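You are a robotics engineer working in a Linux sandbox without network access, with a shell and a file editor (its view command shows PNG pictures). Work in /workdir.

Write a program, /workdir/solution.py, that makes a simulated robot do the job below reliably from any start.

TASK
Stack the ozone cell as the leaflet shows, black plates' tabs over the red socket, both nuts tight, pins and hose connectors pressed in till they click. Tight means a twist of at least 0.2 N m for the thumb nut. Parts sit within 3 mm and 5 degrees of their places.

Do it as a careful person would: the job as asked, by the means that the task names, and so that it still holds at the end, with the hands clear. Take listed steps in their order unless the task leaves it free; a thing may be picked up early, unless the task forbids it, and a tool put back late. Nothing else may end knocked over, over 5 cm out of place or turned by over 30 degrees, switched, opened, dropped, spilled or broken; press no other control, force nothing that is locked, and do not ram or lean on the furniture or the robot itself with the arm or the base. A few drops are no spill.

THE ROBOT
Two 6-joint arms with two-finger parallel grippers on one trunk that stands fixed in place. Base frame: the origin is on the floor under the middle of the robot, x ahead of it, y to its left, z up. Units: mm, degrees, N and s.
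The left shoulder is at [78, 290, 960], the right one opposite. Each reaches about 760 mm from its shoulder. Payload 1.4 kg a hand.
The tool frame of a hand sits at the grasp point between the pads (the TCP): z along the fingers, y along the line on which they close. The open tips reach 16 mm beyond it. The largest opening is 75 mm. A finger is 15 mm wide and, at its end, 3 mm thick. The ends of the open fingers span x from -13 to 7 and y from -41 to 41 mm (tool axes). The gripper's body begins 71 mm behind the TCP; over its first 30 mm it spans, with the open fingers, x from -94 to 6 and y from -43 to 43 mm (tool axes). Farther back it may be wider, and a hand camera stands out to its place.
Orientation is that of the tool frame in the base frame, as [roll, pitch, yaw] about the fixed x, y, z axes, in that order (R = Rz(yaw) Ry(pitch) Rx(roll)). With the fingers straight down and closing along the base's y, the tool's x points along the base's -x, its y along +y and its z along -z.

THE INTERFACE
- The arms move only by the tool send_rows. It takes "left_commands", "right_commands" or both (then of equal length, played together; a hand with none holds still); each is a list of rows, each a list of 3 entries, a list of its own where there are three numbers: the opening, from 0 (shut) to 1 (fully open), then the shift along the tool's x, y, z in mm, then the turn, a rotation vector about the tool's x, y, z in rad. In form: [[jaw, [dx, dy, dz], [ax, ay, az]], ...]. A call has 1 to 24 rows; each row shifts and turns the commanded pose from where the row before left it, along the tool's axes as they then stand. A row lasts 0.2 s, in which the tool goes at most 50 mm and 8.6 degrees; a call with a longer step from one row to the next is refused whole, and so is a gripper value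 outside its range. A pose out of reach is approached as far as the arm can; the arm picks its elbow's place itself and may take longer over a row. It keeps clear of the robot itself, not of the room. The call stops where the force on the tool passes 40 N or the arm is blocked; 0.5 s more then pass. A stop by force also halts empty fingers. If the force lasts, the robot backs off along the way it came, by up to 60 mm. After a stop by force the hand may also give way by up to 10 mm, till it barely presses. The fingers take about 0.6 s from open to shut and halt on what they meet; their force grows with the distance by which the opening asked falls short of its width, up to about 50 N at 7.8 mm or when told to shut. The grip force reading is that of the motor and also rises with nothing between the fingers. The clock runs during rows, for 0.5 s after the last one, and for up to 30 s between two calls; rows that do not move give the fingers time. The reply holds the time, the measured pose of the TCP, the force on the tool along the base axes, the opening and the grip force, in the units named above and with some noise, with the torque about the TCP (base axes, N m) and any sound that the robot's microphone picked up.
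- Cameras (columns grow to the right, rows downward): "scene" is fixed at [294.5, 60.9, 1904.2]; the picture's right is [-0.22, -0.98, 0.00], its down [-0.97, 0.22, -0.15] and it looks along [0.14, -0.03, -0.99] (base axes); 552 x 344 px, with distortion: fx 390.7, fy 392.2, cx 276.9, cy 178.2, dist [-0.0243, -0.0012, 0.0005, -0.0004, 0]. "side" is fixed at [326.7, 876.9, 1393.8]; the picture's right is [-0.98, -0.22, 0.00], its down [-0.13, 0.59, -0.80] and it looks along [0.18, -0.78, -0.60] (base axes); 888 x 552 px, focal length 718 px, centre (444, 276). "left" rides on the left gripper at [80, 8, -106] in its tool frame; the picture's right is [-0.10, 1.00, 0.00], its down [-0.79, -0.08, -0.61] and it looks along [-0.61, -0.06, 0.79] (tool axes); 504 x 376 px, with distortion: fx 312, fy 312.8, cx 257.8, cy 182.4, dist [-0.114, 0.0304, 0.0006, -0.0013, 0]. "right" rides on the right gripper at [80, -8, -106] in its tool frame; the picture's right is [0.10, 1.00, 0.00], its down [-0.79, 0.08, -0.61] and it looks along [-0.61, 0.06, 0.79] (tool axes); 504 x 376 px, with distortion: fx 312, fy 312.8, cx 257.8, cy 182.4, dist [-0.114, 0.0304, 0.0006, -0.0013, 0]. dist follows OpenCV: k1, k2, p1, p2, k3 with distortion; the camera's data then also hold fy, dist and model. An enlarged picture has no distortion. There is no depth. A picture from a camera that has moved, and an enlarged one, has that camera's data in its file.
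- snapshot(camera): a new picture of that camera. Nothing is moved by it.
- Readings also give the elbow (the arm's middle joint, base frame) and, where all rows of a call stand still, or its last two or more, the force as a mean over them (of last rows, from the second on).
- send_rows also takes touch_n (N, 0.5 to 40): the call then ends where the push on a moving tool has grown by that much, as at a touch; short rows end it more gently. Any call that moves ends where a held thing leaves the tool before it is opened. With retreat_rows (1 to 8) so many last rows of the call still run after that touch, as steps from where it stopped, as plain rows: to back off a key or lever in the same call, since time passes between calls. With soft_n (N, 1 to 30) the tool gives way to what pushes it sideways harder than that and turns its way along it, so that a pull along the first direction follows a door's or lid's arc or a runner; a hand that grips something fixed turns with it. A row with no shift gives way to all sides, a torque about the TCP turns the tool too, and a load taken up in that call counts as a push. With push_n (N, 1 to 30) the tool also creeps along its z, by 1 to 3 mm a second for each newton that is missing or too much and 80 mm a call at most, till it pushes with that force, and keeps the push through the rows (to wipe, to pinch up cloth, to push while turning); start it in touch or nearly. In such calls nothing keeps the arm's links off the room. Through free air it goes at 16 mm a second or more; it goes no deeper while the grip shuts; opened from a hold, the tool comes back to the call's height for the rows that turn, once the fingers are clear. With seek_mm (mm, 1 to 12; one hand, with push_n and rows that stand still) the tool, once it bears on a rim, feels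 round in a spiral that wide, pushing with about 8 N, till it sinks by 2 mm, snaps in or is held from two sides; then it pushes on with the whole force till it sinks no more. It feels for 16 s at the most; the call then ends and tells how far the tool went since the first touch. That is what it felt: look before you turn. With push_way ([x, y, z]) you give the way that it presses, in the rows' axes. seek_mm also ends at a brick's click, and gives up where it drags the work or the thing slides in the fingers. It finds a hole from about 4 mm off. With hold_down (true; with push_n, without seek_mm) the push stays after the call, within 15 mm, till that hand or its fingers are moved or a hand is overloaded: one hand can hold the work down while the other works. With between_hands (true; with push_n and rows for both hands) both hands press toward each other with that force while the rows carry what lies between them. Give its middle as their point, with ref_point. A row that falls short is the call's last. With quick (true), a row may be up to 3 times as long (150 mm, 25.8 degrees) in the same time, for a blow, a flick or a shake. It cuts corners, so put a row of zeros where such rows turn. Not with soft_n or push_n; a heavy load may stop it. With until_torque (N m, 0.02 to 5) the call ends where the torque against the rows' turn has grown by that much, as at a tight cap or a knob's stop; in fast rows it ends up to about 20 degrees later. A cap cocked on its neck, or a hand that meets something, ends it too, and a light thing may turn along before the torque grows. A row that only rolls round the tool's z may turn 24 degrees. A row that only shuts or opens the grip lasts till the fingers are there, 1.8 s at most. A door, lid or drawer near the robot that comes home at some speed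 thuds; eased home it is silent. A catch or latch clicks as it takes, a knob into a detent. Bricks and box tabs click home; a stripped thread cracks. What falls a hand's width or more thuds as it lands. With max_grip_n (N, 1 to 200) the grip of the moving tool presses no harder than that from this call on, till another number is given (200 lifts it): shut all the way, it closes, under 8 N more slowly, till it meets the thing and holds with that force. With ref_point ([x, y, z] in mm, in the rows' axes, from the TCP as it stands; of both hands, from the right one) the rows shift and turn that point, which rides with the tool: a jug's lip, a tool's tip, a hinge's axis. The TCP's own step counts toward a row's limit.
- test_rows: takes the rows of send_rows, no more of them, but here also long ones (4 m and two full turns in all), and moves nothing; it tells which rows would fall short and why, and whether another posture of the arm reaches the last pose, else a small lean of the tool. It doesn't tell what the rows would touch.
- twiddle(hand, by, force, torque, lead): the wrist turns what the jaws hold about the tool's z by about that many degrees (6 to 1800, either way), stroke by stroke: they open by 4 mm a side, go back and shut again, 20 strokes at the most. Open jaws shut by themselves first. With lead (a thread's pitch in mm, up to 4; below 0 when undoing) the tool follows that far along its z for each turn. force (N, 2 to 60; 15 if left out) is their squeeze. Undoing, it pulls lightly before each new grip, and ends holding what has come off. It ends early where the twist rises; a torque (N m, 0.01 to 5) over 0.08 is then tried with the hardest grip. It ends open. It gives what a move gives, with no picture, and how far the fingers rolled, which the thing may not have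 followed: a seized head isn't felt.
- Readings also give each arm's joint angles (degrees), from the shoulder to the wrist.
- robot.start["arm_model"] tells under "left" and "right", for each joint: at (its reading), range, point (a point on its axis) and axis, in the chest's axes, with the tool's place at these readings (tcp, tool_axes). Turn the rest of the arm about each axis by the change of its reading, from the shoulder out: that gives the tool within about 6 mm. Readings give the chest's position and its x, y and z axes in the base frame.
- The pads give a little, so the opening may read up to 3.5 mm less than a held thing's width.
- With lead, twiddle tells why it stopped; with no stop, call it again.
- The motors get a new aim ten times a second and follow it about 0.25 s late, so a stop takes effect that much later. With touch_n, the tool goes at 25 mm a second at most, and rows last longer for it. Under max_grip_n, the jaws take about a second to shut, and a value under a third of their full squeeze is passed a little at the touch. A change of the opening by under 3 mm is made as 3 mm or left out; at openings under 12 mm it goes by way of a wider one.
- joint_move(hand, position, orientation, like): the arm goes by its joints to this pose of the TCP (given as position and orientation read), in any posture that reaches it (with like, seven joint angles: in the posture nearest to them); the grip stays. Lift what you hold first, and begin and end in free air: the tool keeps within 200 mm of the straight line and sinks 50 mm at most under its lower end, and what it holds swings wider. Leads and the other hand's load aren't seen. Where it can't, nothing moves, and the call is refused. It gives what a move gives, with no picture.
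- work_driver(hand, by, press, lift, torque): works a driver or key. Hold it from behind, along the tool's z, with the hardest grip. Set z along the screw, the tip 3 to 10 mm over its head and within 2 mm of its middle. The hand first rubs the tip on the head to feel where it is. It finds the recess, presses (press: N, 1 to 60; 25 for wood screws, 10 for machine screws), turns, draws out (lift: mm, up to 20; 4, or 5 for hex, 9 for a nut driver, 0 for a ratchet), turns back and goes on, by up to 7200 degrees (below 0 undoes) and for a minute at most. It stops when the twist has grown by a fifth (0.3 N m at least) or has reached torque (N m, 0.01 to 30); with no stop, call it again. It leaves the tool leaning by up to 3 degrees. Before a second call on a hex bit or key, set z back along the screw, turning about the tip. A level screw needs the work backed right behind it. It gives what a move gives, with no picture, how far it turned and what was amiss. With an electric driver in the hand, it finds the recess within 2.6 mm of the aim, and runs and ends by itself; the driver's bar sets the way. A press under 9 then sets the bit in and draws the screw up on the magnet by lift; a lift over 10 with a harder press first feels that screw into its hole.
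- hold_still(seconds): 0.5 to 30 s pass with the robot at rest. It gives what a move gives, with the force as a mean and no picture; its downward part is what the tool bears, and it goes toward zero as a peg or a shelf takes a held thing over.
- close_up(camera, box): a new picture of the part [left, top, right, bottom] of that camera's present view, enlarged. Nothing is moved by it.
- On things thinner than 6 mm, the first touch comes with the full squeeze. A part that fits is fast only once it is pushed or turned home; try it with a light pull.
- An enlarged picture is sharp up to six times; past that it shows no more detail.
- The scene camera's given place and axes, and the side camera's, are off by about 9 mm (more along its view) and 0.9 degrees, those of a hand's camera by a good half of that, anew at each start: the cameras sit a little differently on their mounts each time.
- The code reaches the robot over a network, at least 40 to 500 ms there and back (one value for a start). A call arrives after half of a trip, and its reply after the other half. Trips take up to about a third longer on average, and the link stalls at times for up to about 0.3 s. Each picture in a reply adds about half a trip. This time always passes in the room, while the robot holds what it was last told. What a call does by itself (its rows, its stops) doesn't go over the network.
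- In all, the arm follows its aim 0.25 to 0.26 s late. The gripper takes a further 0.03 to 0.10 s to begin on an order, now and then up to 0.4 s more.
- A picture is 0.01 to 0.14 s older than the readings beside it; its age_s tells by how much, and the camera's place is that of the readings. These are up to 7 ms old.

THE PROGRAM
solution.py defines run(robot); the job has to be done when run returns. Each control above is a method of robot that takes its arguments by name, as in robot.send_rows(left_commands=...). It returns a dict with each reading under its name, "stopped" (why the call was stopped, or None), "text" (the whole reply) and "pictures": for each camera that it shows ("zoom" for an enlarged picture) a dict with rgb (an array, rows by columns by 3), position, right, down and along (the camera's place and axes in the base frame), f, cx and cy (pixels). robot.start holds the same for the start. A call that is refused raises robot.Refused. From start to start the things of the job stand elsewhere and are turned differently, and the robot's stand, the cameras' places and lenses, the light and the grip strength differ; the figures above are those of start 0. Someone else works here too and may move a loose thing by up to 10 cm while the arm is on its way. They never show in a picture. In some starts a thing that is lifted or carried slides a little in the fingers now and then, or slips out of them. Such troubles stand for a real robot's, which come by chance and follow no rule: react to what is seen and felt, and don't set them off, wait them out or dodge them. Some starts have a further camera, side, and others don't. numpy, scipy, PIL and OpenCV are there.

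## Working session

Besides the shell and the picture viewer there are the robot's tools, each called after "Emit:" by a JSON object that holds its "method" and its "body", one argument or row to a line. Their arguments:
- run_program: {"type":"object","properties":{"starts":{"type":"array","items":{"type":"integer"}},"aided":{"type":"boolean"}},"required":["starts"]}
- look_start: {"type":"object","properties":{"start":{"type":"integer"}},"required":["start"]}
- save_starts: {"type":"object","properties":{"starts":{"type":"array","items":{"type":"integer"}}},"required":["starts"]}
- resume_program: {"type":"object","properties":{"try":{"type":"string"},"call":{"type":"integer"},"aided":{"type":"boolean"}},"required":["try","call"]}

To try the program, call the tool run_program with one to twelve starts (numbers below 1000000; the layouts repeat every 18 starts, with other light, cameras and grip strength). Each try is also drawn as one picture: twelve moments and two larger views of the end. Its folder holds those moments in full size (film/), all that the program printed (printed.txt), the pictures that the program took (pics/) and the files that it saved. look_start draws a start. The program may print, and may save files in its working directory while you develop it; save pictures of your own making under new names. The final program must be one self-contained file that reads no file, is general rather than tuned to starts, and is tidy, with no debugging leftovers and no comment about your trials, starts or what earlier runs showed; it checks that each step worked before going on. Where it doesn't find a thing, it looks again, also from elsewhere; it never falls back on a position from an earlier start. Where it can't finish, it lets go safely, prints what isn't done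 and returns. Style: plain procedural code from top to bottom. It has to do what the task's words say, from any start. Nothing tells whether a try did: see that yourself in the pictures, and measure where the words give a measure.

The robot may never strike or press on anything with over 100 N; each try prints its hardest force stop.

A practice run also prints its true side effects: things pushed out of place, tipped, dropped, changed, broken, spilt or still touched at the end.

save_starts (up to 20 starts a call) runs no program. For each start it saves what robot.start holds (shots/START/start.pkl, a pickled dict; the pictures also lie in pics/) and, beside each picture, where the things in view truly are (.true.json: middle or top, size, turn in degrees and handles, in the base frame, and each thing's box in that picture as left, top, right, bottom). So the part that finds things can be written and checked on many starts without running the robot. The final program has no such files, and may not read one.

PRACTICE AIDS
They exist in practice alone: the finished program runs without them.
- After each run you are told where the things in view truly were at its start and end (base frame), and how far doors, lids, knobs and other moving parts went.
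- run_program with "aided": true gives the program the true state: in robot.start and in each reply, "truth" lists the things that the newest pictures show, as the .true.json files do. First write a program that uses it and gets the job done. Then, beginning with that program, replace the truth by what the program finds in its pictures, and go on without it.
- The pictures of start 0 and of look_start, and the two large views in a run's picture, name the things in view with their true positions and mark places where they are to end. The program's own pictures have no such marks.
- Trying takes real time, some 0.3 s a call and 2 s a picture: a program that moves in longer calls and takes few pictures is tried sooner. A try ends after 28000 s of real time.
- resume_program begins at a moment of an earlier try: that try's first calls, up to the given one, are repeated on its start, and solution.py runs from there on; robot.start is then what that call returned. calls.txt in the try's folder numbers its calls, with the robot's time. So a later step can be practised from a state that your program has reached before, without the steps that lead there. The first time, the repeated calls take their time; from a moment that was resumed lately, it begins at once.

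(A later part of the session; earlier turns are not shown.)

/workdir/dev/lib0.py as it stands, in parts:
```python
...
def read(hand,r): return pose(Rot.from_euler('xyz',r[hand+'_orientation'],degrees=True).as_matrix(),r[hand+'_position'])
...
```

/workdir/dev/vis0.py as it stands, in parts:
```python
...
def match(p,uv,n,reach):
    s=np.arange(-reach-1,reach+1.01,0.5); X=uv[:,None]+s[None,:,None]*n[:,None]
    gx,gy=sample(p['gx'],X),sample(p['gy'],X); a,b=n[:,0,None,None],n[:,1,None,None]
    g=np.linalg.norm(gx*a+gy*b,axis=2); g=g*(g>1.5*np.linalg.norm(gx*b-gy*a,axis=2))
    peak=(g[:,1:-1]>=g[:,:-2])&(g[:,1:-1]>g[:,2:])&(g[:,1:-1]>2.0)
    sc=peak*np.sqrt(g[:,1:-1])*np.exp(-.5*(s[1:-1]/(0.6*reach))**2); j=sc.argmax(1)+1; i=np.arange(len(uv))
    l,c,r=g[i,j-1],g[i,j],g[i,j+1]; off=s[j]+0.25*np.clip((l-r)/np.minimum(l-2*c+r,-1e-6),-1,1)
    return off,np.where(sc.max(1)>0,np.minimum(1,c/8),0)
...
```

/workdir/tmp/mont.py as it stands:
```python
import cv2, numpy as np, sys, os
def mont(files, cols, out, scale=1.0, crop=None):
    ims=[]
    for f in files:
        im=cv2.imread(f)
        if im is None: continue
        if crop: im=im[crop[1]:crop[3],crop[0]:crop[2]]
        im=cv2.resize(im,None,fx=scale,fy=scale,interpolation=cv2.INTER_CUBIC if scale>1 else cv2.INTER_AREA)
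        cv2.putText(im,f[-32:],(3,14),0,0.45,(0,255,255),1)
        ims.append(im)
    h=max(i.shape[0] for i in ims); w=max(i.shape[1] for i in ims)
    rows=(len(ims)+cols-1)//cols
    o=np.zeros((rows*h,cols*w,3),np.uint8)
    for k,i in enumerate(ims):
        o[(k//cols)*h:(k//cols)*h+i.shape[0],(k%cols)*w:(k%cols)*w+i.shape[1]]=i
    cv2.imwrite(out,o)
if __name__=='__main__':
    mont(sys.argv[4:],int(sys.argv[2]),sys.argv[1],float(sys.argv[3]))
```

View /workdir/tmp/a.png

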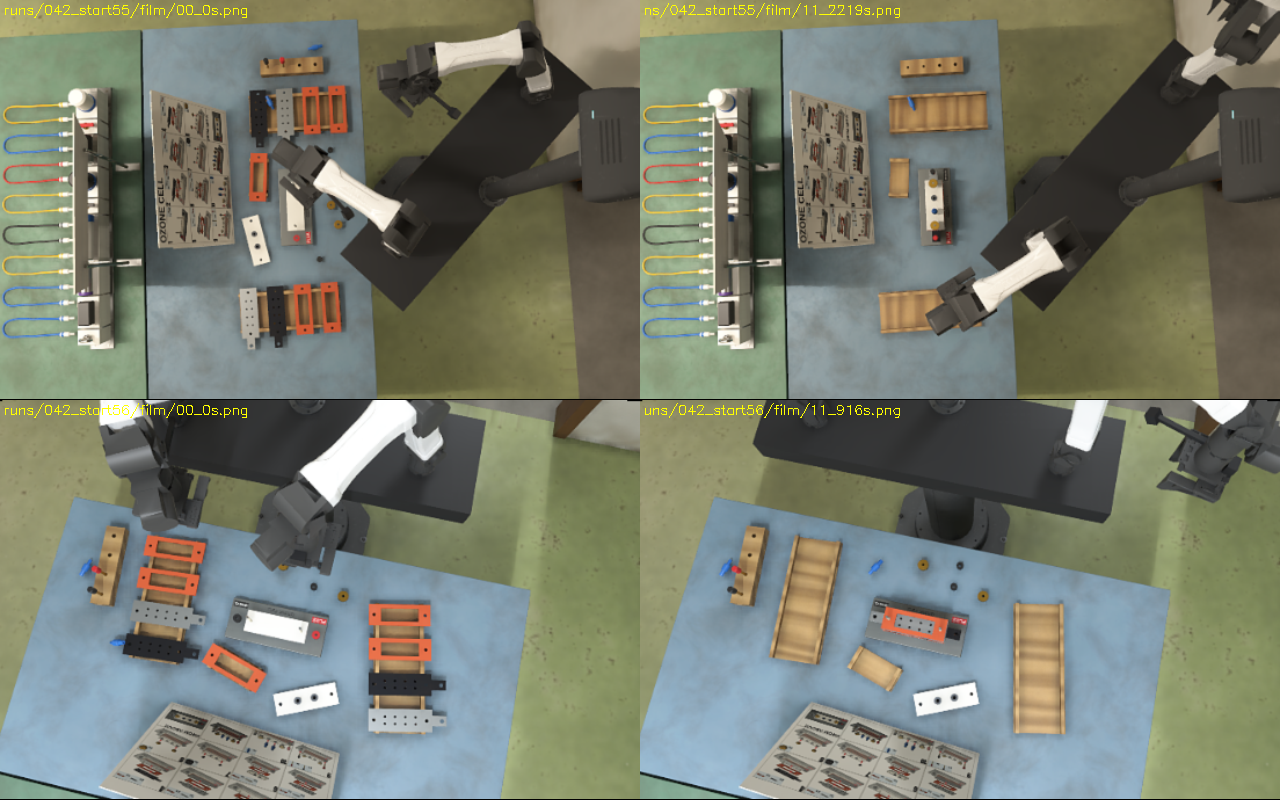

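View /workdir/tmp/b.png

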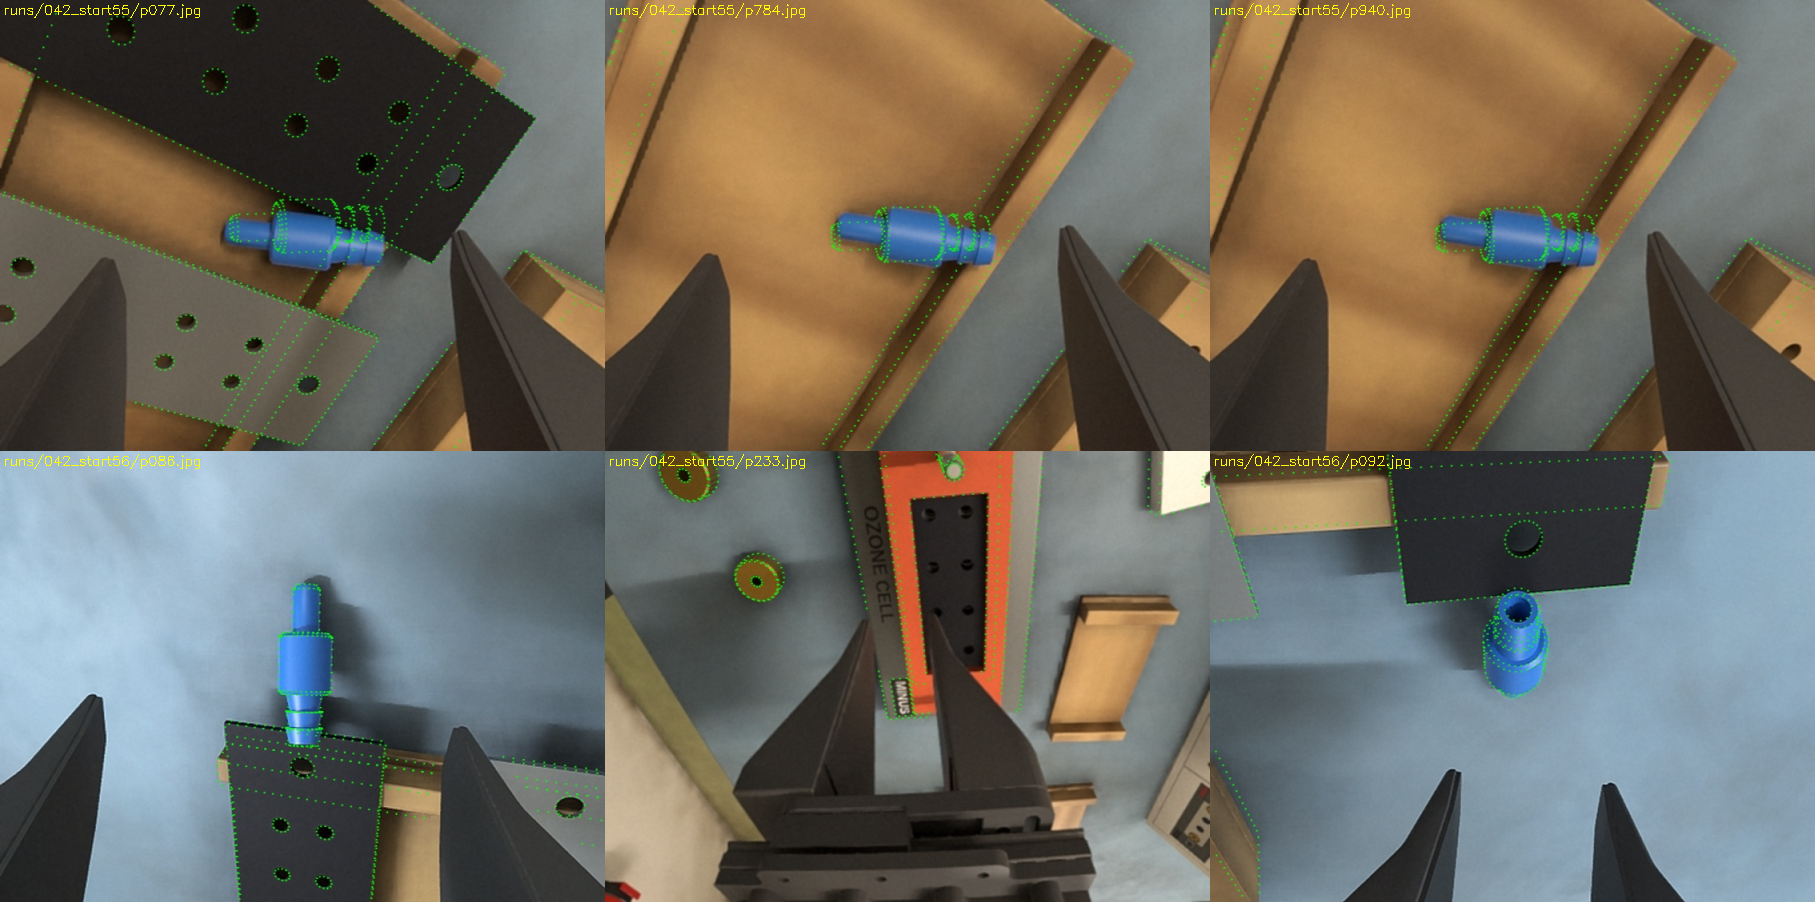

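```bash
cd /workdir && cat src/30_edges.py | sed -n 1,125p; sed -n '/^def end_for_end/,$p' src/55_survey.py
```

```text
# ---------------------------------------------------------------- fitting shapes to pictures

def given_pose(pic):
    return pose(np.array([pic['right'], pic['down'], pic['along']]).T, pic['position'])


def pixels(pic, c):
    """Pixel coordinates of points given in the camera's axes."""
    x = c[..., :2] / np.maximum(c[..., 2:], 1e-3)
    if 'dist' in pic:
        k1, k2, p1, p2, k3 = pic['dist']
        a, b = np.clip(x[..., 0], -3, 3), np.clip(x[..., 1], -3, 3)
        r2 = a * a + b * b
        g = 1 + np.minimum(r2, 2) * (k1 + np.minimum(r2, 2) * (k2 + np.minimum(r2, 2) * k3))
        x = np.stack([a * g + 2 * p1 * a * b + p2 * (r2 + 2 * a * a),
                      b * g + p1 * (r2 + 2 * b * b) + 2 * p2 * a * b], -1)
    return x * [pic['f'], pic.get('fy', pic['f'])] + [pic['cx'] - 0.5, pic['cy'] - 0.5]


def sample(image, uv):
    uv = uv.astype(np.float32)
    return cv2.remap(image, uv[..., 0], uv[..., 1], cv2.INTER_LINEAR)


def gradients(rgb, blur=0.8):
    im = cv2.GaussianBlur(16 * np.sqrt(rgb.astype(np.float32) + 8), (0, 0), blur)
    return cv2.Sobel(im, cv2.CV_32F, 1, 0, scale=1 / 8), cv2.Sobel(im, cv2.CV_32F, 0, 1, scale=1 / 8)


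def prepared(pic):
    pic = dict(pic, free=np.ones(pic['rgb'].shape[:2], np.uint8), screens=[])
    pic['gx'], pic['gy'] = gradients(pic['rgb'])
    return pic


def edge_points(pic, shape, T, spacing=4):
    """The shape's unhidden edge points at pose T in the camera, with their pixels and normals."""
    step = max(0.4, spacing * norm(T[:3, 3]) / pic['f'])
    P, t = outline(shape, inv(T)[:3, 3], step)
    c = apply(T, P)
    uv = pixels(pic, c)
    d = pixels(pic, c + 0.1 * t @ T[:3, :3].T) - uv
    n = np.c_[d[:, 1], -d[:, 0]] / (norm(d, axis=1, keepdims=True) + 1e-9)
    h, w = pic['free'].shape
    m = (c[:, 2] > 20) & (uv > 2).all(1) & (uv[:, 0] < w - 3) & (uv[:, 1] < h - 3)
    m[m] = pic['free'][uv[m, 1].round().astype(int), uv[m, 0].round().astype(int)] > 0
    for other, U in pic['screens']:
        m &= ~hidden(other, inv(U)[:3, 3], apply(inv(U), c), grow=1.0)
    return P[m], uv[m], n[m]


def nearest_edges(pic, uv, n, span):
    """Offset along each normal to the likeliest edge within span pixels, and its weight."""
    s = np.arange(-span - 1, span + 1.01, 0.5)
    X = uv[:, None] + s[None, :, None] * n[:, None]
    gx, gy = sample(pic['gx'], X), sample(pic['gy'], X)
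    a, b = n[:, 0, None, None], n[:, 1, None, None]
    g = norm(gx * a + gy * b, axis=2)
    mid = g[:, 1:-1]
    peak = (mid >= g[:, :-2]) & (mid > g[:, 2:]) & (mid > 2) & (g > 1.5 * norm(gx * b - gy * a, axis=2))[:, 1:-1]
    score = peak * np.sqrt(mid) * np.exp(-0.5 * (s[1:-1] / (0.6 * span)) ** 2)
    i, j = np.arange(len(uv)), score.argmax(1) + 1
    before, top, after = g[i, j - 1], g[i, j], g[i, j + 1]
    offset = s[j] + 0.25 * np.clip((before - after) / np.minimum(before - 2 * top + after, -1e-6), -1, 1)
    return offset, np.where(score.max(1) > 0, np.minimum(1, top / 8), 0)


def fit(pic, shape, T, prior, spans=(6, 4, 3, 2, 1.5, 1.5), T0=None):
    """Pull the shape onto the picture's edges.

    prior holds standard deviations (or an information matrix) about T0 in the shape's axes.
    Gives the pose, the share of edge points that match, their number and the information.
    """
    T0 = T if T0 is None else T0
    W = prior if np.ndim(prior) == 2 else np.diag(1 / np.square(prior))
    for span in spans:
        P, uv, n = edge_points(pic, shape, T)
        if len(P) < 8:
            return T, 0.0, 0, np.zeros((6, 6))
        offset, weight = nearest_edges(pic, uv, n, span)
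        goal = (uv * n).sum(1) + offset
        for _ in range(3):
            u = (pixels(pic, apply(T, P)) * n).sum(1)
            J = np.array([((pixels(pic, apply(nudged(T, e), P)) * n).sum(1) - u) / e.sum()
                          for e in np.diag([0.01] * 3 + [1e-4] * 3)]).T
            r = goal - u
            w = weight / (1 + (r / (0.3 * span)) ** 2) ** 2
            H = (J.T * w) @ J
            T = nudged(T, np.linalg.solve(H + W, (J.T * w) @ r - W @ twist(inv(T0) @ T)))
    return T, float(((np.abs(r) < 1) & (weight > 0.25)).mean()), len(P), H


def edge_maps(gx, gy, free, blur):
    """For eight directions, how clearly an edge of that direction runs near each pixel."""
    maps = []
    for a in np.arange(8) * np.pi / 8:
        g = norm(gx * np.cos(a) + gy * np.sin(a), axis=2) - norm(gy * np.cos(a) - gx * np.sin(a), axis=2)
        g = np.maximum(g - 0.5, 0)
        g = cv2.dilate((g / (g + 5) * free).astype(np.float32), np.ones((2 * blur - 1, 2 * blur - 1), np.uint8))
        maps.append(cv2.GaussianBlur(g, (0, 0), 0.6 * blur))
    return np.array(maps)


def search(pic, shape, T, shift, turn=0, blur=2, axes=(0, 1), about=2):
    """Slide the shape along two of its axes and turn it about one; gives the pose that fits best."""
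    if ('maps', blur) not in pic:
        pic['maps', blur] = edge_maps(pic['gx'], pic['gy'], pic['free'], blur)
    maps = pic['maps', blur]
    h, w = maps.shape[1:]
    step = 1.3 * blur * norm(T[:3, 3]) / pic['f']
    lines = [np.arange(-(s // step), s // step + 1) * step for s in np.broadcast_to(shift, 2)]
    G = np.zeros((len(lines[0]) * len(lines[1]), 3))
    G[:, axes] = np.array(np.meshgrid(*lines)).reshape(2, -1).T
    best = (T, 0.0)
    for a in np.arange(-turn, turn + 0.1, 2.0):
        R = rotm(np.eye(3)[about] * rad(a))
        P, uv, n = edge_points(pic, shape, T @ pose(R), 7)
        if len(P) < 8:
            continue
        way = np.round(np.arctan2(n[:, 1], n[:, 0]) * 8 / np.pi).astype(int) % 8
        U = pixels(pic, apply(T @ pose(R), P)[None] + (G @ T[:3, :3].T)[:, None]).round().astype(int)
        score = maps[way[None], U[..., 1].clip(0, h - 1), U[..., 0].clip(0, w - 1)].mean(1)
        if score.max() > best[1]:
            best = (T @ pose(R, G[score.argmax()]), score.max())
    return best
def end_for_end(T):
    return T @ pose(rx(np.pi), (0, 0, 47.5))


def middle_of(kind, T):
    return apply(T, [0, 0, {'connector': 23, 'red pin': 41, 'black pin': 41}.get(kind, 0)])


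def refined(tiles, kind, T):
    """Fit a find's shape in the tile that shows it best: share of edges, tile, pose in that camera, information."""
    pic = max(tiles, key=lambda tile: inset(tile, middle_of(kind, T))[1])
    back = inv(camera_of(pic)[0])
    if kind not in FLAT + ('base', 'bush', 'nut'):
        return 1.0, pic, back @ T, np.diag(1 / np.square([1.5, 1.5, 1.5, 0.04, 0.04, 0.02]))
    prior = [3, 3, 0.5, 0.005, 0.005, 0.03]
    U, share, _, H = fit(pic, SHAPE[kind], back @ T, prior, spans=(3, 2, 1.5, 1.5))
    return share, pic, U, H + np.diag(0.3 / np.square(prior))


def over_cell(p, bases):
    return any((np.abs(apply(inv(B), p))[:2] < [110, 30]).all() for B in bases)


def survey(swing=110):
    """Look at the whole table from above; take up what is new, and what is no longer where it was."""
    for hand in SIDE:
        park(hand, swing)
    tiles = overhead_tiles()
    S['eye'] = camera_of(tiles[0])[0][:3, 3]
    (image, mat), taken = table_map(tiles), np.zeros(CELLS, np.uint8)
    found = find_large(image, taken)
    built = [t['T'] for t in things('base')]
    found = [(kind, T) for kind, T in found if not over_cell(T[:3, 3], built)]
    found += find_small(image, taken, found + [(t['kind'], t['T']) for t in things('base', 'rack', 'small rack')])
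    rated = sorted([(*refined(tiles, kind, T), T, kind) for kind, T in found], key=lambda r: -r[0])
    for kind, count in dict(NEEDED, **FURNITURE).items():
        known = [t for t in THINGS if t['kind'] == kind and t['state'] in ('loose', 'lost')]
        used, new = [], []
        for share, pic, U, H, T, _ in (r for r in rated if r[-1] == kind):
            p = middle_of(kind, T)
            if share < 0.35 or over_cell(p, built) or any(norm(p - other) < 15 for other in used):
                continue
            used.append(p)
            same = [t for t in known if t['state'] == 'loose' and norm((middle_of(kind, t['T']) - p)[:2]) < 12]
            if same:
                known = [t for t in known if t is not same[0]]
            else:
                new.append((pic, U, H, T))
        for pic, U, H, T in new[:len(known) + count - len(things(kind))]:
            if len(things(kind)) < count:
                thing = add_thing(kind, T, 1)
            else:
                thing = known.pop(int(np.argmin([norm((t['T'] - T)[:2, 3]) + 500 * (t['state'] != 'lost') for t in known])))
            set_pose(thing, T, 40, 10, np.r_[6, rad([8, 8])] if kind == 'connector' else RESTING)
            thing.update(state='loose', doubtful=kind == 'connector' or 'easel' in S)
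            absorb(pic, thing, U, H / 4)
    if things('base') and 'easel' not in S:
        S['easel'] = easel_outline(image, taken, base_pose())
        S['mat'] = outline_on(base_pose(), mat)[:, :2].astype(np.float32)
```

```bash
cd /workdir && python3 - <<'P'
import glob,re,collections,numpy as np
d=collections.defaultdict(list)
for f in sorted(glob.glob('runs/04[012]_start*/log.txt')+glob.glob('runs/039_start*/log.txt')):
    L=open(f).read().split('\n')
    for i,l in enumerate(L):
        m=re.match(r'(\d+) look ([a-z ]+) \(([\d.]+) (\d+) ([\d.]+)\)',l)
        if m:
            bad='not where' in L[i+1]
            d[m.group(2)].append(float(m.group(3)))
            if bad: print(f[5:16],l[:90])
        m=re.match(r'(\d+) held ([a-z ]+) \(([-\d.]+) ([\d.]+)\)',l)
        if m: d['held '+m.group(2)].append(float(m.group(4)))
for k,v in sorted(d.items()): print(k,len(v),np.sort(v)[:9],np.median(v))
P
grep -h -c "inspect connector" runs/04[02]_start*/log.txt | tr '\n' ' '; cat dev/L.py
```

```text
039_start2/ 1034 look connector (0.31 249 1.20) [621.6 -349.4 744.4] <p1034>
039_start2/ 1071 look connector (0.47 260 0.37) [383.5 -117.3 748. ] <p1071>
040_start18 116 look gasket (0.38 306 2.00) [482.1 -182.5 757.1] <p116>
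040_start18 319 look grey plate (0.12 353 2.33) [526.5 369.3 756.9] <p319>
040_start18 352 look grey plate (0.12 316 10.4) [549.4 371.1 759.4] <p352>
040_start23 266 look grey plate (0.37 194 9.05) [444.1 291.8 756.9] <p266>
040_start23 938 look connector (0.44 263 0.20) [743.1 -327.3 748.2] <p938>
040_start25 292 look end plate (0.56 339 12.4) [629.2 131.6 740.1] <p292>
040_start25 392 look nut (0.14 278 9.13) [337.6 17.8 740.5] <p392>
040_start25 961 look connector (0.00 0 0.00) [360.8 -107.1 747.9] <p961>
040_start31 682 look nut (0.32 291 2.41) [663.5 3. 740. ] <p682>
040_start31 696 look nut (0.25 289 2.57) [662.1 1.1 740. ] <p696>
040_start31 710 look nut (0.28 185 1.01) [662.2 1.1 740. ] <p710>
040_start31 724 look nut (0.24 177 0.25) [662.2 1.1 740. ] <p724>
040_start31 738 look nut (0.35 174 0.27) [662.2 1.1 740. ] <p738>
040_start33 531 look nut (0.13 254 7.38) [411.1 129.9 740.1] <p531>
042_start58 974 look connector (0.00 0 0.00) [349.9 21. 748. ] <p974>
042_start58 1004 look connector (0.00 0 0.00) [348.1 19.4 748. ] <p1004>
042_start61 1039 look connector (0.63 272 4.46) [498.7 59.9 807.7] <p1039>
042_start66 889 look red pin (0.49 167 0.88) [365.7 -49.9 742.9] <p889>
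042_start66 1081 look connector (0.50 270 0.35) [359.2 -365.4 747.9] <p1081>
042_start66 1170 look connector (0.52 274 1.91) [497.9 63.1 807.6] <p1170>
042_start67 1004 look connector (0.32 242 5.41) [333.5 -285.2 748. ] <p1004>
042_start67 1031 look connector (0.30 250 3.83) [335.1 -287.1 748. ] <p1031>
black pin 21 [0.73 0.8  0.88 0.88 0.9  0.9  0.91 0.91 0.92] 0.92
black plate 76 [0.58 0.69 0.7  0.75 0.75 0.75 0.76 0.76 0.76] 0.84
bush 44 [0.7  0.73 0.74 0.75 0.77 0.79 0.8  0.8  0.81] 0.835
connector 101 [0.   0.   0.   0.3  0.31 0.32 0.44 0.47 0.5 ] 0.62
end plate 32 [0.56 0.78 0.8  0.8  0.82 0.85 0.86 0.87 0.88] 0.93
gasket 144 [0.38 0.5  0.55 0.57 0.6  0.61 0.61 0.61 0.62] 0.98
grey plate 83 [0.12 0.12 0.37 0.59 0.61 0.62 0.68 0.68 0.68] 0.83
held black pin 35 [0.7  0.7  0.71 0.71 0.71 0.73 0.73 0.73 0.74] 0.78
held black plate 65 [0.42 0.66 0.67 0.69 0.7  0.7  0.71 0.73 0.74] 0.81
held bush 45 [0.66 0.69 0.7  0.71 0.73 0.73 0.73 0.74 0.75] 0.81
held connector 74 [0.42 0.49 0.51 0.52 0.54 0.54 0.55 0.56 0.56] 0.62
held end plate 31 [0.59 0.75 0.79 0.82 0.82 0.83 0.83 0.83 0.83] 0.89
held gasket 162 [0.41 0.66 0.72 0.73 0.73 0.74 0.75 0.76 0.77] 0.92
held grey plate 65 [0.67 0.68 0.68 0.7  0.75 0.78 0.78 0.78 0.78] 0.84
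held nut 57 [0.5  0.51 0.51 0.52 0.55 0.56 0.56 0.57 0.58] 0.74
held red pin 54 [0.46 0.57 0.62 0.63 0.63 0.63 0.63 0.64 0.64] 0.73
nut 51 [0.13 0.14 0.24 0.25 0.28 0.32 0.35 0.65 0.67] 0.74
red pin 37 [0.49 0.53 0.67 0.69 0.73 0.76 0.76 0.78 0.78] 0.82
0 0 2 2 2 4 0 0 2 2 2 8 1 4 3 2 2 2 3 5 2 2 import glob
for _f in sorted(glob.glob('/workdir/src/*.py'))+['/workdir/dev/debug.py']: exec(compile(open(_f).read(),_f,'exec'))
```

```bash
cd /workdir && python3 tmp/mont.py tmp/b.png 3 0.8 runs/042_start67/p1004.jpg runs/042_start67/p1031.jpg runs/042_start61/p1039.jpg runs/042_start66/p889.jpg runs/040_start23/p938.jpg runs/040_start25/p292.jpg; awk '/ CK 15 /{f=1} f' runs/042_start67/log.txt | grep -vE " (push|base|near|over|held) " | cut -c1-170 | head -70; grep -E "inspect|TROUBLE" runs/042_start67/log.txt | head -3
```

```text
868 CK 15 clock 2105.2 real 2069
873 inspect connector (0.54 0.32 0.49 0.28) [484.7 -367.4 748. ] [0.4 0.9 0. ] <p873>
873 move 16 connector [484.7 -367.4 748. ] r[w16 -15/0>76/0 d0]
879 look connector (0.66 378 0.69) [483.7 -366.3 748. ] <p879>
885 down -0.50 [2. 0.2 -0.5] (-0.10 -0.20 0.80)
899 land 0 0.00 0.00 0.35 [19.6 -0.5 73.6] tilt[-0. 0.8] F[-2.1 1.8 2.6] 14.6
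905 at [18.5 -1.7 75.2] tilt[-0.2 2. ] F[-2.4 1.9 1.1]
908 land 1 0.25 0.25 0.30 [21. -1. 75.4] tilt[-0.1 1. ] F[-0.9 0.3 2.2] 14.6
912 at [21.2 -1.6 75.5] tilt[-0.1 1.3] F[-0.3 1.1 0.5]
920 land 2 -0.25 1.00 1.32 [20. 0.2 74. ] tilt[-0.2 0.9] F[0.1 0. 0.8] 14.6
927 TEXT stopped in row 5 (right hand): the arm was blocked; the commanded pose is now the measured one
929 left False [505. 163.9 807.6] 
929 press connector 5.70 l[w12 0/0>0/0 d0]
938 look connector (0.58 274 4.02) [504.2 163.2 808.7] <p938>
940 down -5.67 [-1.1 2.9 -5.7] (0.50 0.00 0.60)
941 gripped [20.5 2.9 64.6] tilt[-0.7 2.1] F[0.6 0.5 1.2] 
949 TEXT heard: snap
952 left True [505. 164.2 804.6] 
952 CK 16 clock 2296.5 real 2270
952 TROUBLE no connector can be reached
969 inspect connector (0.53 0.34 0.50 0.29) [566. -79.2 748.1] [0.9 -0.5 -0. ] <p969>
969 move 17 connector [566. -79.2 748.1] r[w10 35/0>35/0 d0]@339,-281,748
975 look connector (0.78 291 2.95) [565.8 -79.9 748.2] <p975>
981 down -2.14 [2.4 0.9 -2.1] (-2.70 -1.80 0.50)
995 move 17 connector [333.5 -285.2 748. ] l[w16 45/0>-45/0 d0]
1004 look connector (0.32 242 5.41) [333.5 -285.2 748. ] <p1004>
1004 TROUBLE the connector is not where it was
1022 inspect connector (0.57 0.28 0.51 0.22) [335.1 -287.1 748. ] [-0. 1. 0.] <p1022>
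1022 move 17 connector [335.1 -287.1 748. ] l[w16 45/0>-45/0 d0]
1031 look connector (0.30 250 3.83) [335.1 -287.1 748. ] <p1031>
1031 TROUBLE the connector is not where it was
1047 inspect connector (0.54 0.30 0.53 0.29) [335.4 -286.8 748. ] [-0. 1. 0.] <p1047>
1047 move 17 connector [335.4 -286.8 748. ] r[w16 -30/0>61/0 d0]
1053 look connector (0.59 386 0.70) [334.7 -286.9 748. ] <p1053>
1058 down -0.29 [-2.6 -3. -0.3] (-1.20 -0.10 1.20)
1074 land 0 0.00 0.00 2.67 [-18.1 0.8 75.6] tilt[-0.3 0.7] F[0.1 0.3 0.8] 14.4
1080 at [-18.4 1. 75.1] tilt[-0. 1.4] F[-2.8 2.1 1.2]
1088 land 1 0.00 0.00 2.76 [-18.3 0.3 75.1] tilt[-0.3 0.7] F[-0.5 -0.4 1.3] 14.4
1092 at [-17.5 1.2 75. ] tilt[-0.4 0.9] F[-0.4 1.6 1.7]
1100 land 2 0.00 0.00 2.53 [-17.6 0.2 75.2] tilt[-0.6 0.7] F[0.3 0.2 1.9] 14.4
1104 at [-17.2 -0.3 75. ] tilt[-0.4 1.4] F[-0.7 1.3 1.6]
1111 TROUBLE the arm does not come to rest where it should
1133 move 17 connector [359.6 -5.8 748. ] r[w16 -35/0>56/0 d0]
1140 look connector (0.64 408 1.15) [359.3 -7.4 748.1] <p1140>
1143 down 0.63 [0.3 -0.4 0.6] (-0.10 -1.20 0.60)
1159 TROUBLE the arm does not come to rest where it should
1185 move 17 connector [361.4 0.6 748. ] r[w16 45/0>-46/0 d0]
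1191 look connector (0.58 262 0.94) [362.8 -0.7 748. ] <p1191>
1194 down 0.36 [-1. -2.3 0.4] (0.20 -0.90 0.90)
1211 land 0 0.00 0.00 0.66 [-19.4 0.2 74.2] tilt[0.2 0.4] F[-1.1 -0. 0.5] 14.2
1217 at [-18.9 -0.1 74.8] tilt[0.8 1.9] F[-1.6 -0.3 0.6]
1225 land 1 -0.25 -0.25 1.22 [-18. -0.5 75.3] tilt[-0.3 0.6] F[-1.2 0.7 0.4] 14.2
1229 at [-18.6 -2.6 75.1] tilt[0.6 2.3] F[-2.6 1.2 0.7]
1237 land 2 -0.25 -0.25 2.04 [-19.3 -0. 74.9] tilt[0.2 0.5] F[-3.2 1. -0.8] 14.2
1245 TEXT stopped in row 5 (right hand): the arm was blocked (hand on something outside); the commanded pose is now the measured one
1247 left False [503.9 123.7 807.5] 
1247 press connector 7.07 l[w12 -1/0>-1/0 d0]
1256 look connector (0.61 274 1.57) [503.9 123.5 806.4] <p1256>
1260 down -3.39 [-1.2 0.2 -3.4] (-1.80 1.10 0.30)
1261 gripped [-19.8 -0.5 63.2] tilt[0.3 1.8] F[-0.1 -0.3 0.8] 
1263 TEXT heard: snap
1266 left True [504.1 123.5 804.5] 
1266 CK 17 clock 3079.6 real 3267
105 inspect connector (0.45 0.40 0.31 0.16) [560.3 -86.2 748. ] [1. -0.1 0. ] <p105>
873 inspect connector (0.54 0.32 0.49 0.28) [484.7 -367.4 748. ] [0.4 0.9 0. ] <p873>
952 TROUBLE no connector can be reached
```

View /workdir/tmp/b.png

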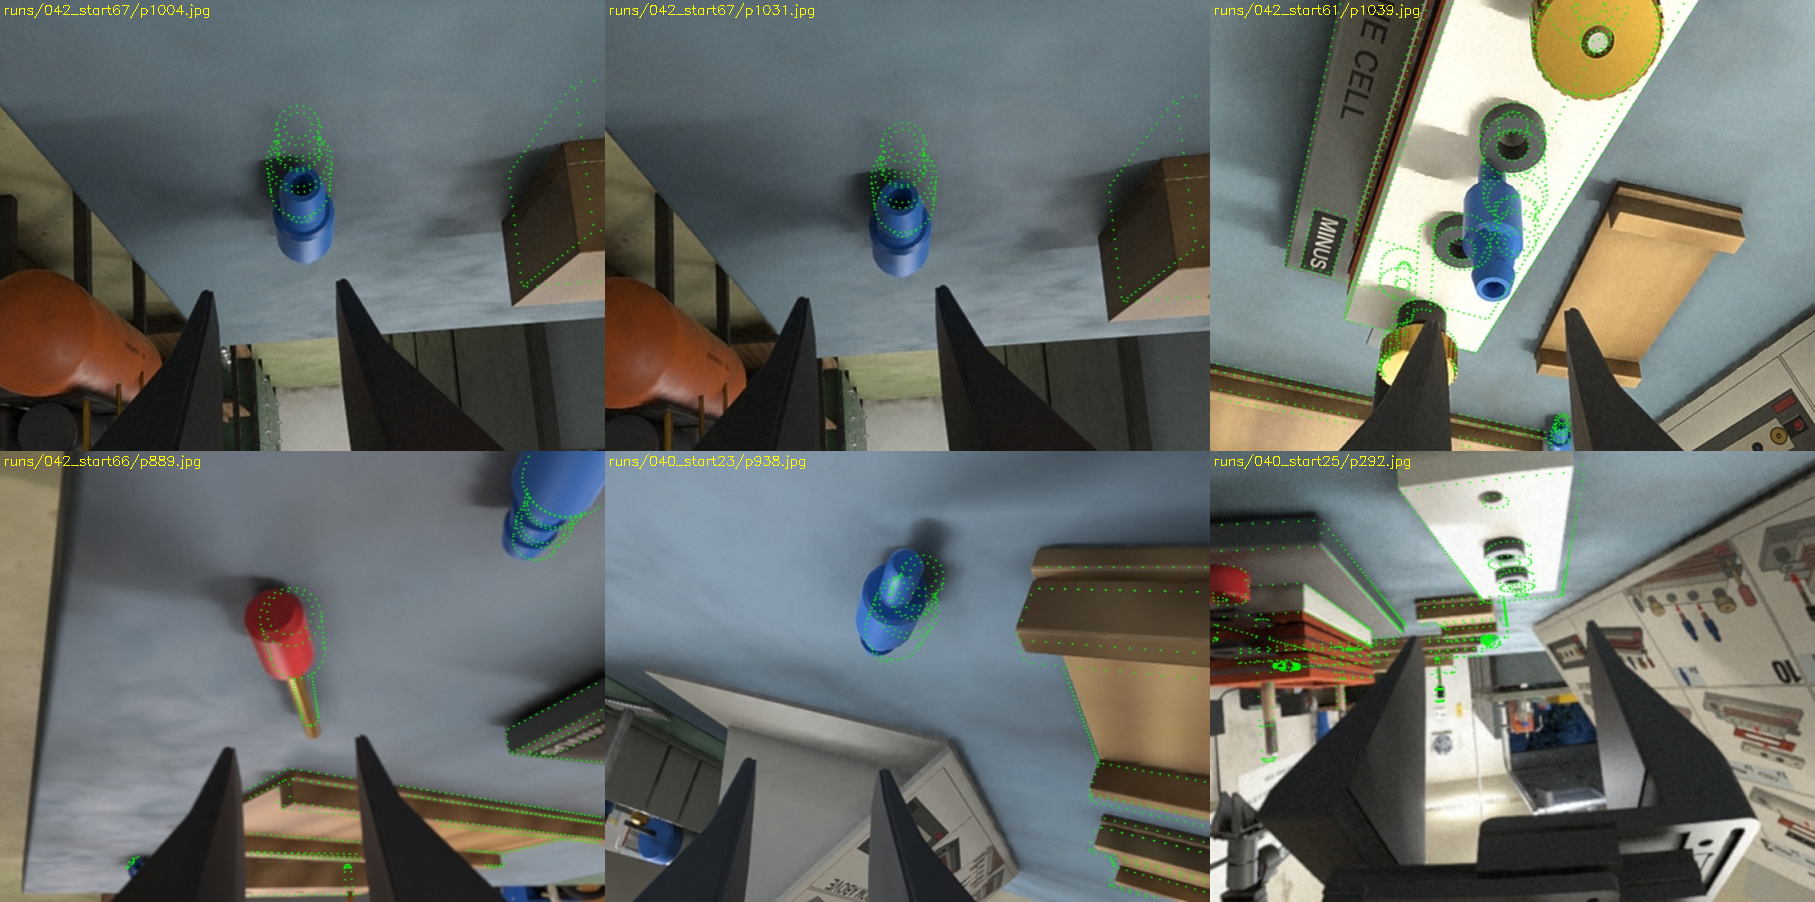

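```bash
cd /workdir && sed -n 110,258p src/75_fitting.py; grep -B7 "does not come to rest" runs/042_start6[13]/log.txt | cut -c16-170
```

```text
    except Stopped:
        still_held(hand)
    return S['snaps'] > before


def enter(move, mouth, depth, capture, forces=()):
    """Lower the held part by depth past the height mouth, trying round about where it bears on a rim."""
    hand = move['hand']
    thing = ARM[hand]['held']
    large = thing['kind'] in FLAT
    points = apply(thing['grip'], [[-STUD_X, 0, 0], [STUD_X, 0, 0]] if large else [[0, 0, 0]])
    misses = []
    for k in range(12):
        dx, dy = likeliest(move, misses, capture)
        miss = hover(hand, tool_over(move, mouth, dx, dy), 7 if large else 5, points, 0.5 if large else 0.35)
        if miss > 3:
            raise Trouble('the arm does not come to rest where it should')
        sink(hand, held_height(hand) - mouth + (4 if forces else depth + 6))
        dbg('land', k, dx, dy, miss, where(hand), width(hand))
        misses.append(read_joints(hand))
        start = held_height(hand) if forces else mouth
        if forces:
            push_on(move, forces)
        still_held(hand)
        if held_height(hand) < max(start, mouth - 3) - depth:
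            return
        if large or k % 3 == 0:
            look_at_work(hand, large or k > 0)
        if not large:
            absorb_touch(thing, mouth)
        dbg('  at', where(hand))
        play(hand, [swung(hand, joints_for(hand, tool_over(move, mouth)), 8)] * 3, pace=0.3)
    raise Trouble(f'the {thing["kind"]} does not go into its place')


def over_the_studs(move):
    """Thread a flat part or a bush over the studs and let it go on the stack."""
    hand = move['hand']
    thing = ARM[hand]['held']
    bring_over(move, STUD_Z + 18)
    enter(move, STUD_Z, 6, 1.4)
    shifts = [(0, 0, 0), (0, 3, 0), (0, -3, 0), (3, 0, 0), (-3, 0, 0), (0, 0, 2), (0, 0, -2)]
    for dx, dy, turn in shifts + [(dx * 1.7, dy * 1.7, turn * 1.7) for dx, dy, turn in shifts]:
        line(hand, tool_over(move, LEDGE_Z + 5, dx, dy, rad(turn)), 4)
        line(hand, tool_over(move, max(LEDGE_Z - 12, move['place'][2, 3]), dx, dy, rad(turn)), 4)
        dbg('ledge', dx, dy, turn, held_height(hand), S['reply'][hand + '_force'])
        if held_height(hand) < LEDGE_Z - 3:
            break
        if dy:
            look_at_work(hand, True)
    else:
        raise Trouble(f'the {thing["kind"]} sticks on the studs')
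    line(hand, tool_over(move, move['place'][2, 3] + move['drop'] + 1), 4)
    dbg('low', move['place'][2, 3], held_height(hand), S['reply'][hand + '_force'], width(hand))
    let_go(hand, move['grip']['opening'], base_pose() @ move['place'], 'set')
    rise(hand, 40)
    pic = photo(hand)
    observe_all(pic)
    set_pose(thing, thing['T'], 1.5, 1.5, np.r_[4, rad([3, 3])])
    share = observe(pic, thing)
    dbg('set', share, twist(inv(base_pose() @ move['place']) @ thing['T']) * [1, 1, 1, 57, 57, 57], pic=pic)


# ---------------------------------------------------------------- the thumb nuts

NUT_START, NUT_END, NUT_OPENING = 84.0, 78.0, 42.0
TIGHT = 0.2


def onto_the_thread(move):
    """Slip a nut over its stud, down to where its thread begins."""
    hand = move['hand']
    bring_over(move, STUD_Z + 14)
    enter(move, STUD_Z, 4, 1.1)
    line(hand, tool_over(move, NUT_START - 4), 3)
    dbg('low', held_height(hand), S['reply'][hand + '_force'])
    let_go(hand, NUT_OPENING, base_pose() @ flat(*move['place'][:2, 3], NUT_START), 'set')
    rise(hand, 30)


def longest_stroke(nut):
    """The hand, the grip and the turn of the longest easy clockwise stroke."""
    maps, turns, best = height_maps(nut), turns_of('nut'), (-np.inf,)
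    for hand in SIDE:
        for lean in range(-30, 41, 5):
            G = turns @ grip([0, 0, 11], 0, lean, 0, 26, 9.5, 0)['G']
            Ts = nut['T'] @ G
            easy = (strain(hand, Ts) < 12) & (headroom(maps, Ts, *hand_points(hand, NUT_OPENING))[0] > 5)
            for j in range(len(turns)):
                n = min(int(np.argmin(np.roll(easy[::-1], j + 1))) - 1, 12)
                best = max(best, (n - abs(lean) / 6, hand, G[j], rad(15 * n)), key=lambda b: b[0])
    if best[3] < rad(40):
        raise Trouble('there is no room to turn the nut')
    return best[1:]


def turn_to(hand, nut, G, start, end, step, **options):
    """Turn the hand about the nut's axis, clockwise from one angle to another."""
    angles = np.r_[np.linspace(start, end, int(abs(end - start) / step) + 2)[1:], end]
    play(hand, [joints_for(hand, nut['T'] @ pose(rz(-a)) @ G) for a in angles], **options)


def turned_by(hand, nut, G):
    return np.pi / 2 - wrap(yaw_of(inv(nut['T']) @ tool(hand) @ inv(G)) + np.pi / 2)


def twisted(hand, nut, G, start, end, step, torque):
    """Turn the nut on; True where it stops the hand with this torque."""
    try:
        turn_to(hand, nut, G, start, end, step, until_torque=torque)
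    except Stopped as stop:
        if 'torque' not in str(stop):
            raise
        return True
    return False


def screw_down(nut):
    """Turn a nut stroke by stroke till it is tight."""
    hand, G, stroke = longest_stroke(nut)
    use(hand)
    jaws(hand, NUT_OPENING)
    travel(hand, risen(hand, joints_for(hand, nut['T'] @ G), 40))
    observe_all(photo(hand))
    lower_onto(hand, nut['T'] @ G, 25, np.zeros((1, 3)))
    stops = 0
    for _ in range(int(8 * 2 * np.pi / stroke)):
        if not 21 < jaws(hand, 0) < 29:
            raise Trouble('the fingers missed the nut')
        height = height_of(nut['T'])
        # The aim lies a little low, which presses the nut onto its thread.
        low = dict(nut, T=raised(nut['T'], -3))
        stopped = twisted(hand, low, G, 0, stroke, rad(6.5 if height > NUT_END + 1 else 4.5), 1.5 * TIGHT)
        stops = stops + 1 if stopped else 0
        done = turned_by(hand, nut, G)
        # Where the fingers slip before twice the twist is reached, three stops in a row will do.
        tight = stopped and done < stroke - rad(10) and twisted(hand, low, G, done, min(done + rad(35), stroke), rad(1.5), 2 * TIGHT)
        done = turned_by(hand, nut, G)
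        dbg('stroke', height, deg(done), stops, tight, S['reply'][hand + '_moment'][2])
        nut['T'] = raised(nut['T'], -min(done / (2 * np.pi), max(height - NUT_END, 0)))
        turn_to(hand, nut, G, done, done, 1)
        jaws(hand, NUT_OPENING)
        if (tight or stops > 2) and height < NUT_END + 2.5:
            rise(hand, 35)
            unsettle(0.5, 0.5)
            return
        turn_to(hand, nut, G, done, 0, rad(6.5))
        retrim(hand, 0.5)
    raise Trouble('the nut does not get tight')
1/log.txt-1079 move 17 connector [362.4 -108.8 748. ] r[w16 45/0>-45/0 d0]
1/log.txt-1085 look connector (0.61 261 1.75) [364.2 -113.1 748. ] <p1085>
1/log.txt-1089 down 1.01 [-0.2 -0.6 1. ] (-2.30 0.60 7.20)
1/log.txt-1097 base (end plate base) (0.91 167 3.20) [-1.2 1. 0.1 -2.4 -3.5 1.7] <p1097>
1/log.txt-1098 held connector (0.62 0.63) 359 [-0.2 0.5 -1.3 0.1 0.2 0.3] 14.3
1/log.txt-1098 near <p1098>
1/log.txt-1099 over [-23.2 -1.3 107.3] tilt[0.6 -0.1] F[-1.2 0.5 -1.3] 
1/log.txt:1105 TROUBLE the arm does not come to rest where it should

3/log.txt-418 near <p418>
3/log.txt-418 at [5.5 -2.7 103.1] tilt[-1.7 0.8] F[-4.7 5.3 9.4]
3/log.txt-426 land 9 0.00 0.00 2.50 [4.6 -2.4 102.5] tilt[-1.4 0.9] F[-4. 5. 10.3] 9.00
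3/log.txt-427 base (grey plate base bush nut nut) (0.85 99 0.04) [-0.3 -0.3 0.7 1.8 1. -2.8] <p427>
3/log.txt-427 held gasket (0.73 0.73) 258 [-0.9 0. -0.1 -0.1 -0.3 -0. ] 9.00
3/log.txt-427 near <p427>
3/log.txt-427 at [5.4 -2.1 103.6] tilt[-1.7 0.9] F[-4. 5. 10.3]
3/log.txt:434 TROUBLE the arm does not come to rest where it should
```

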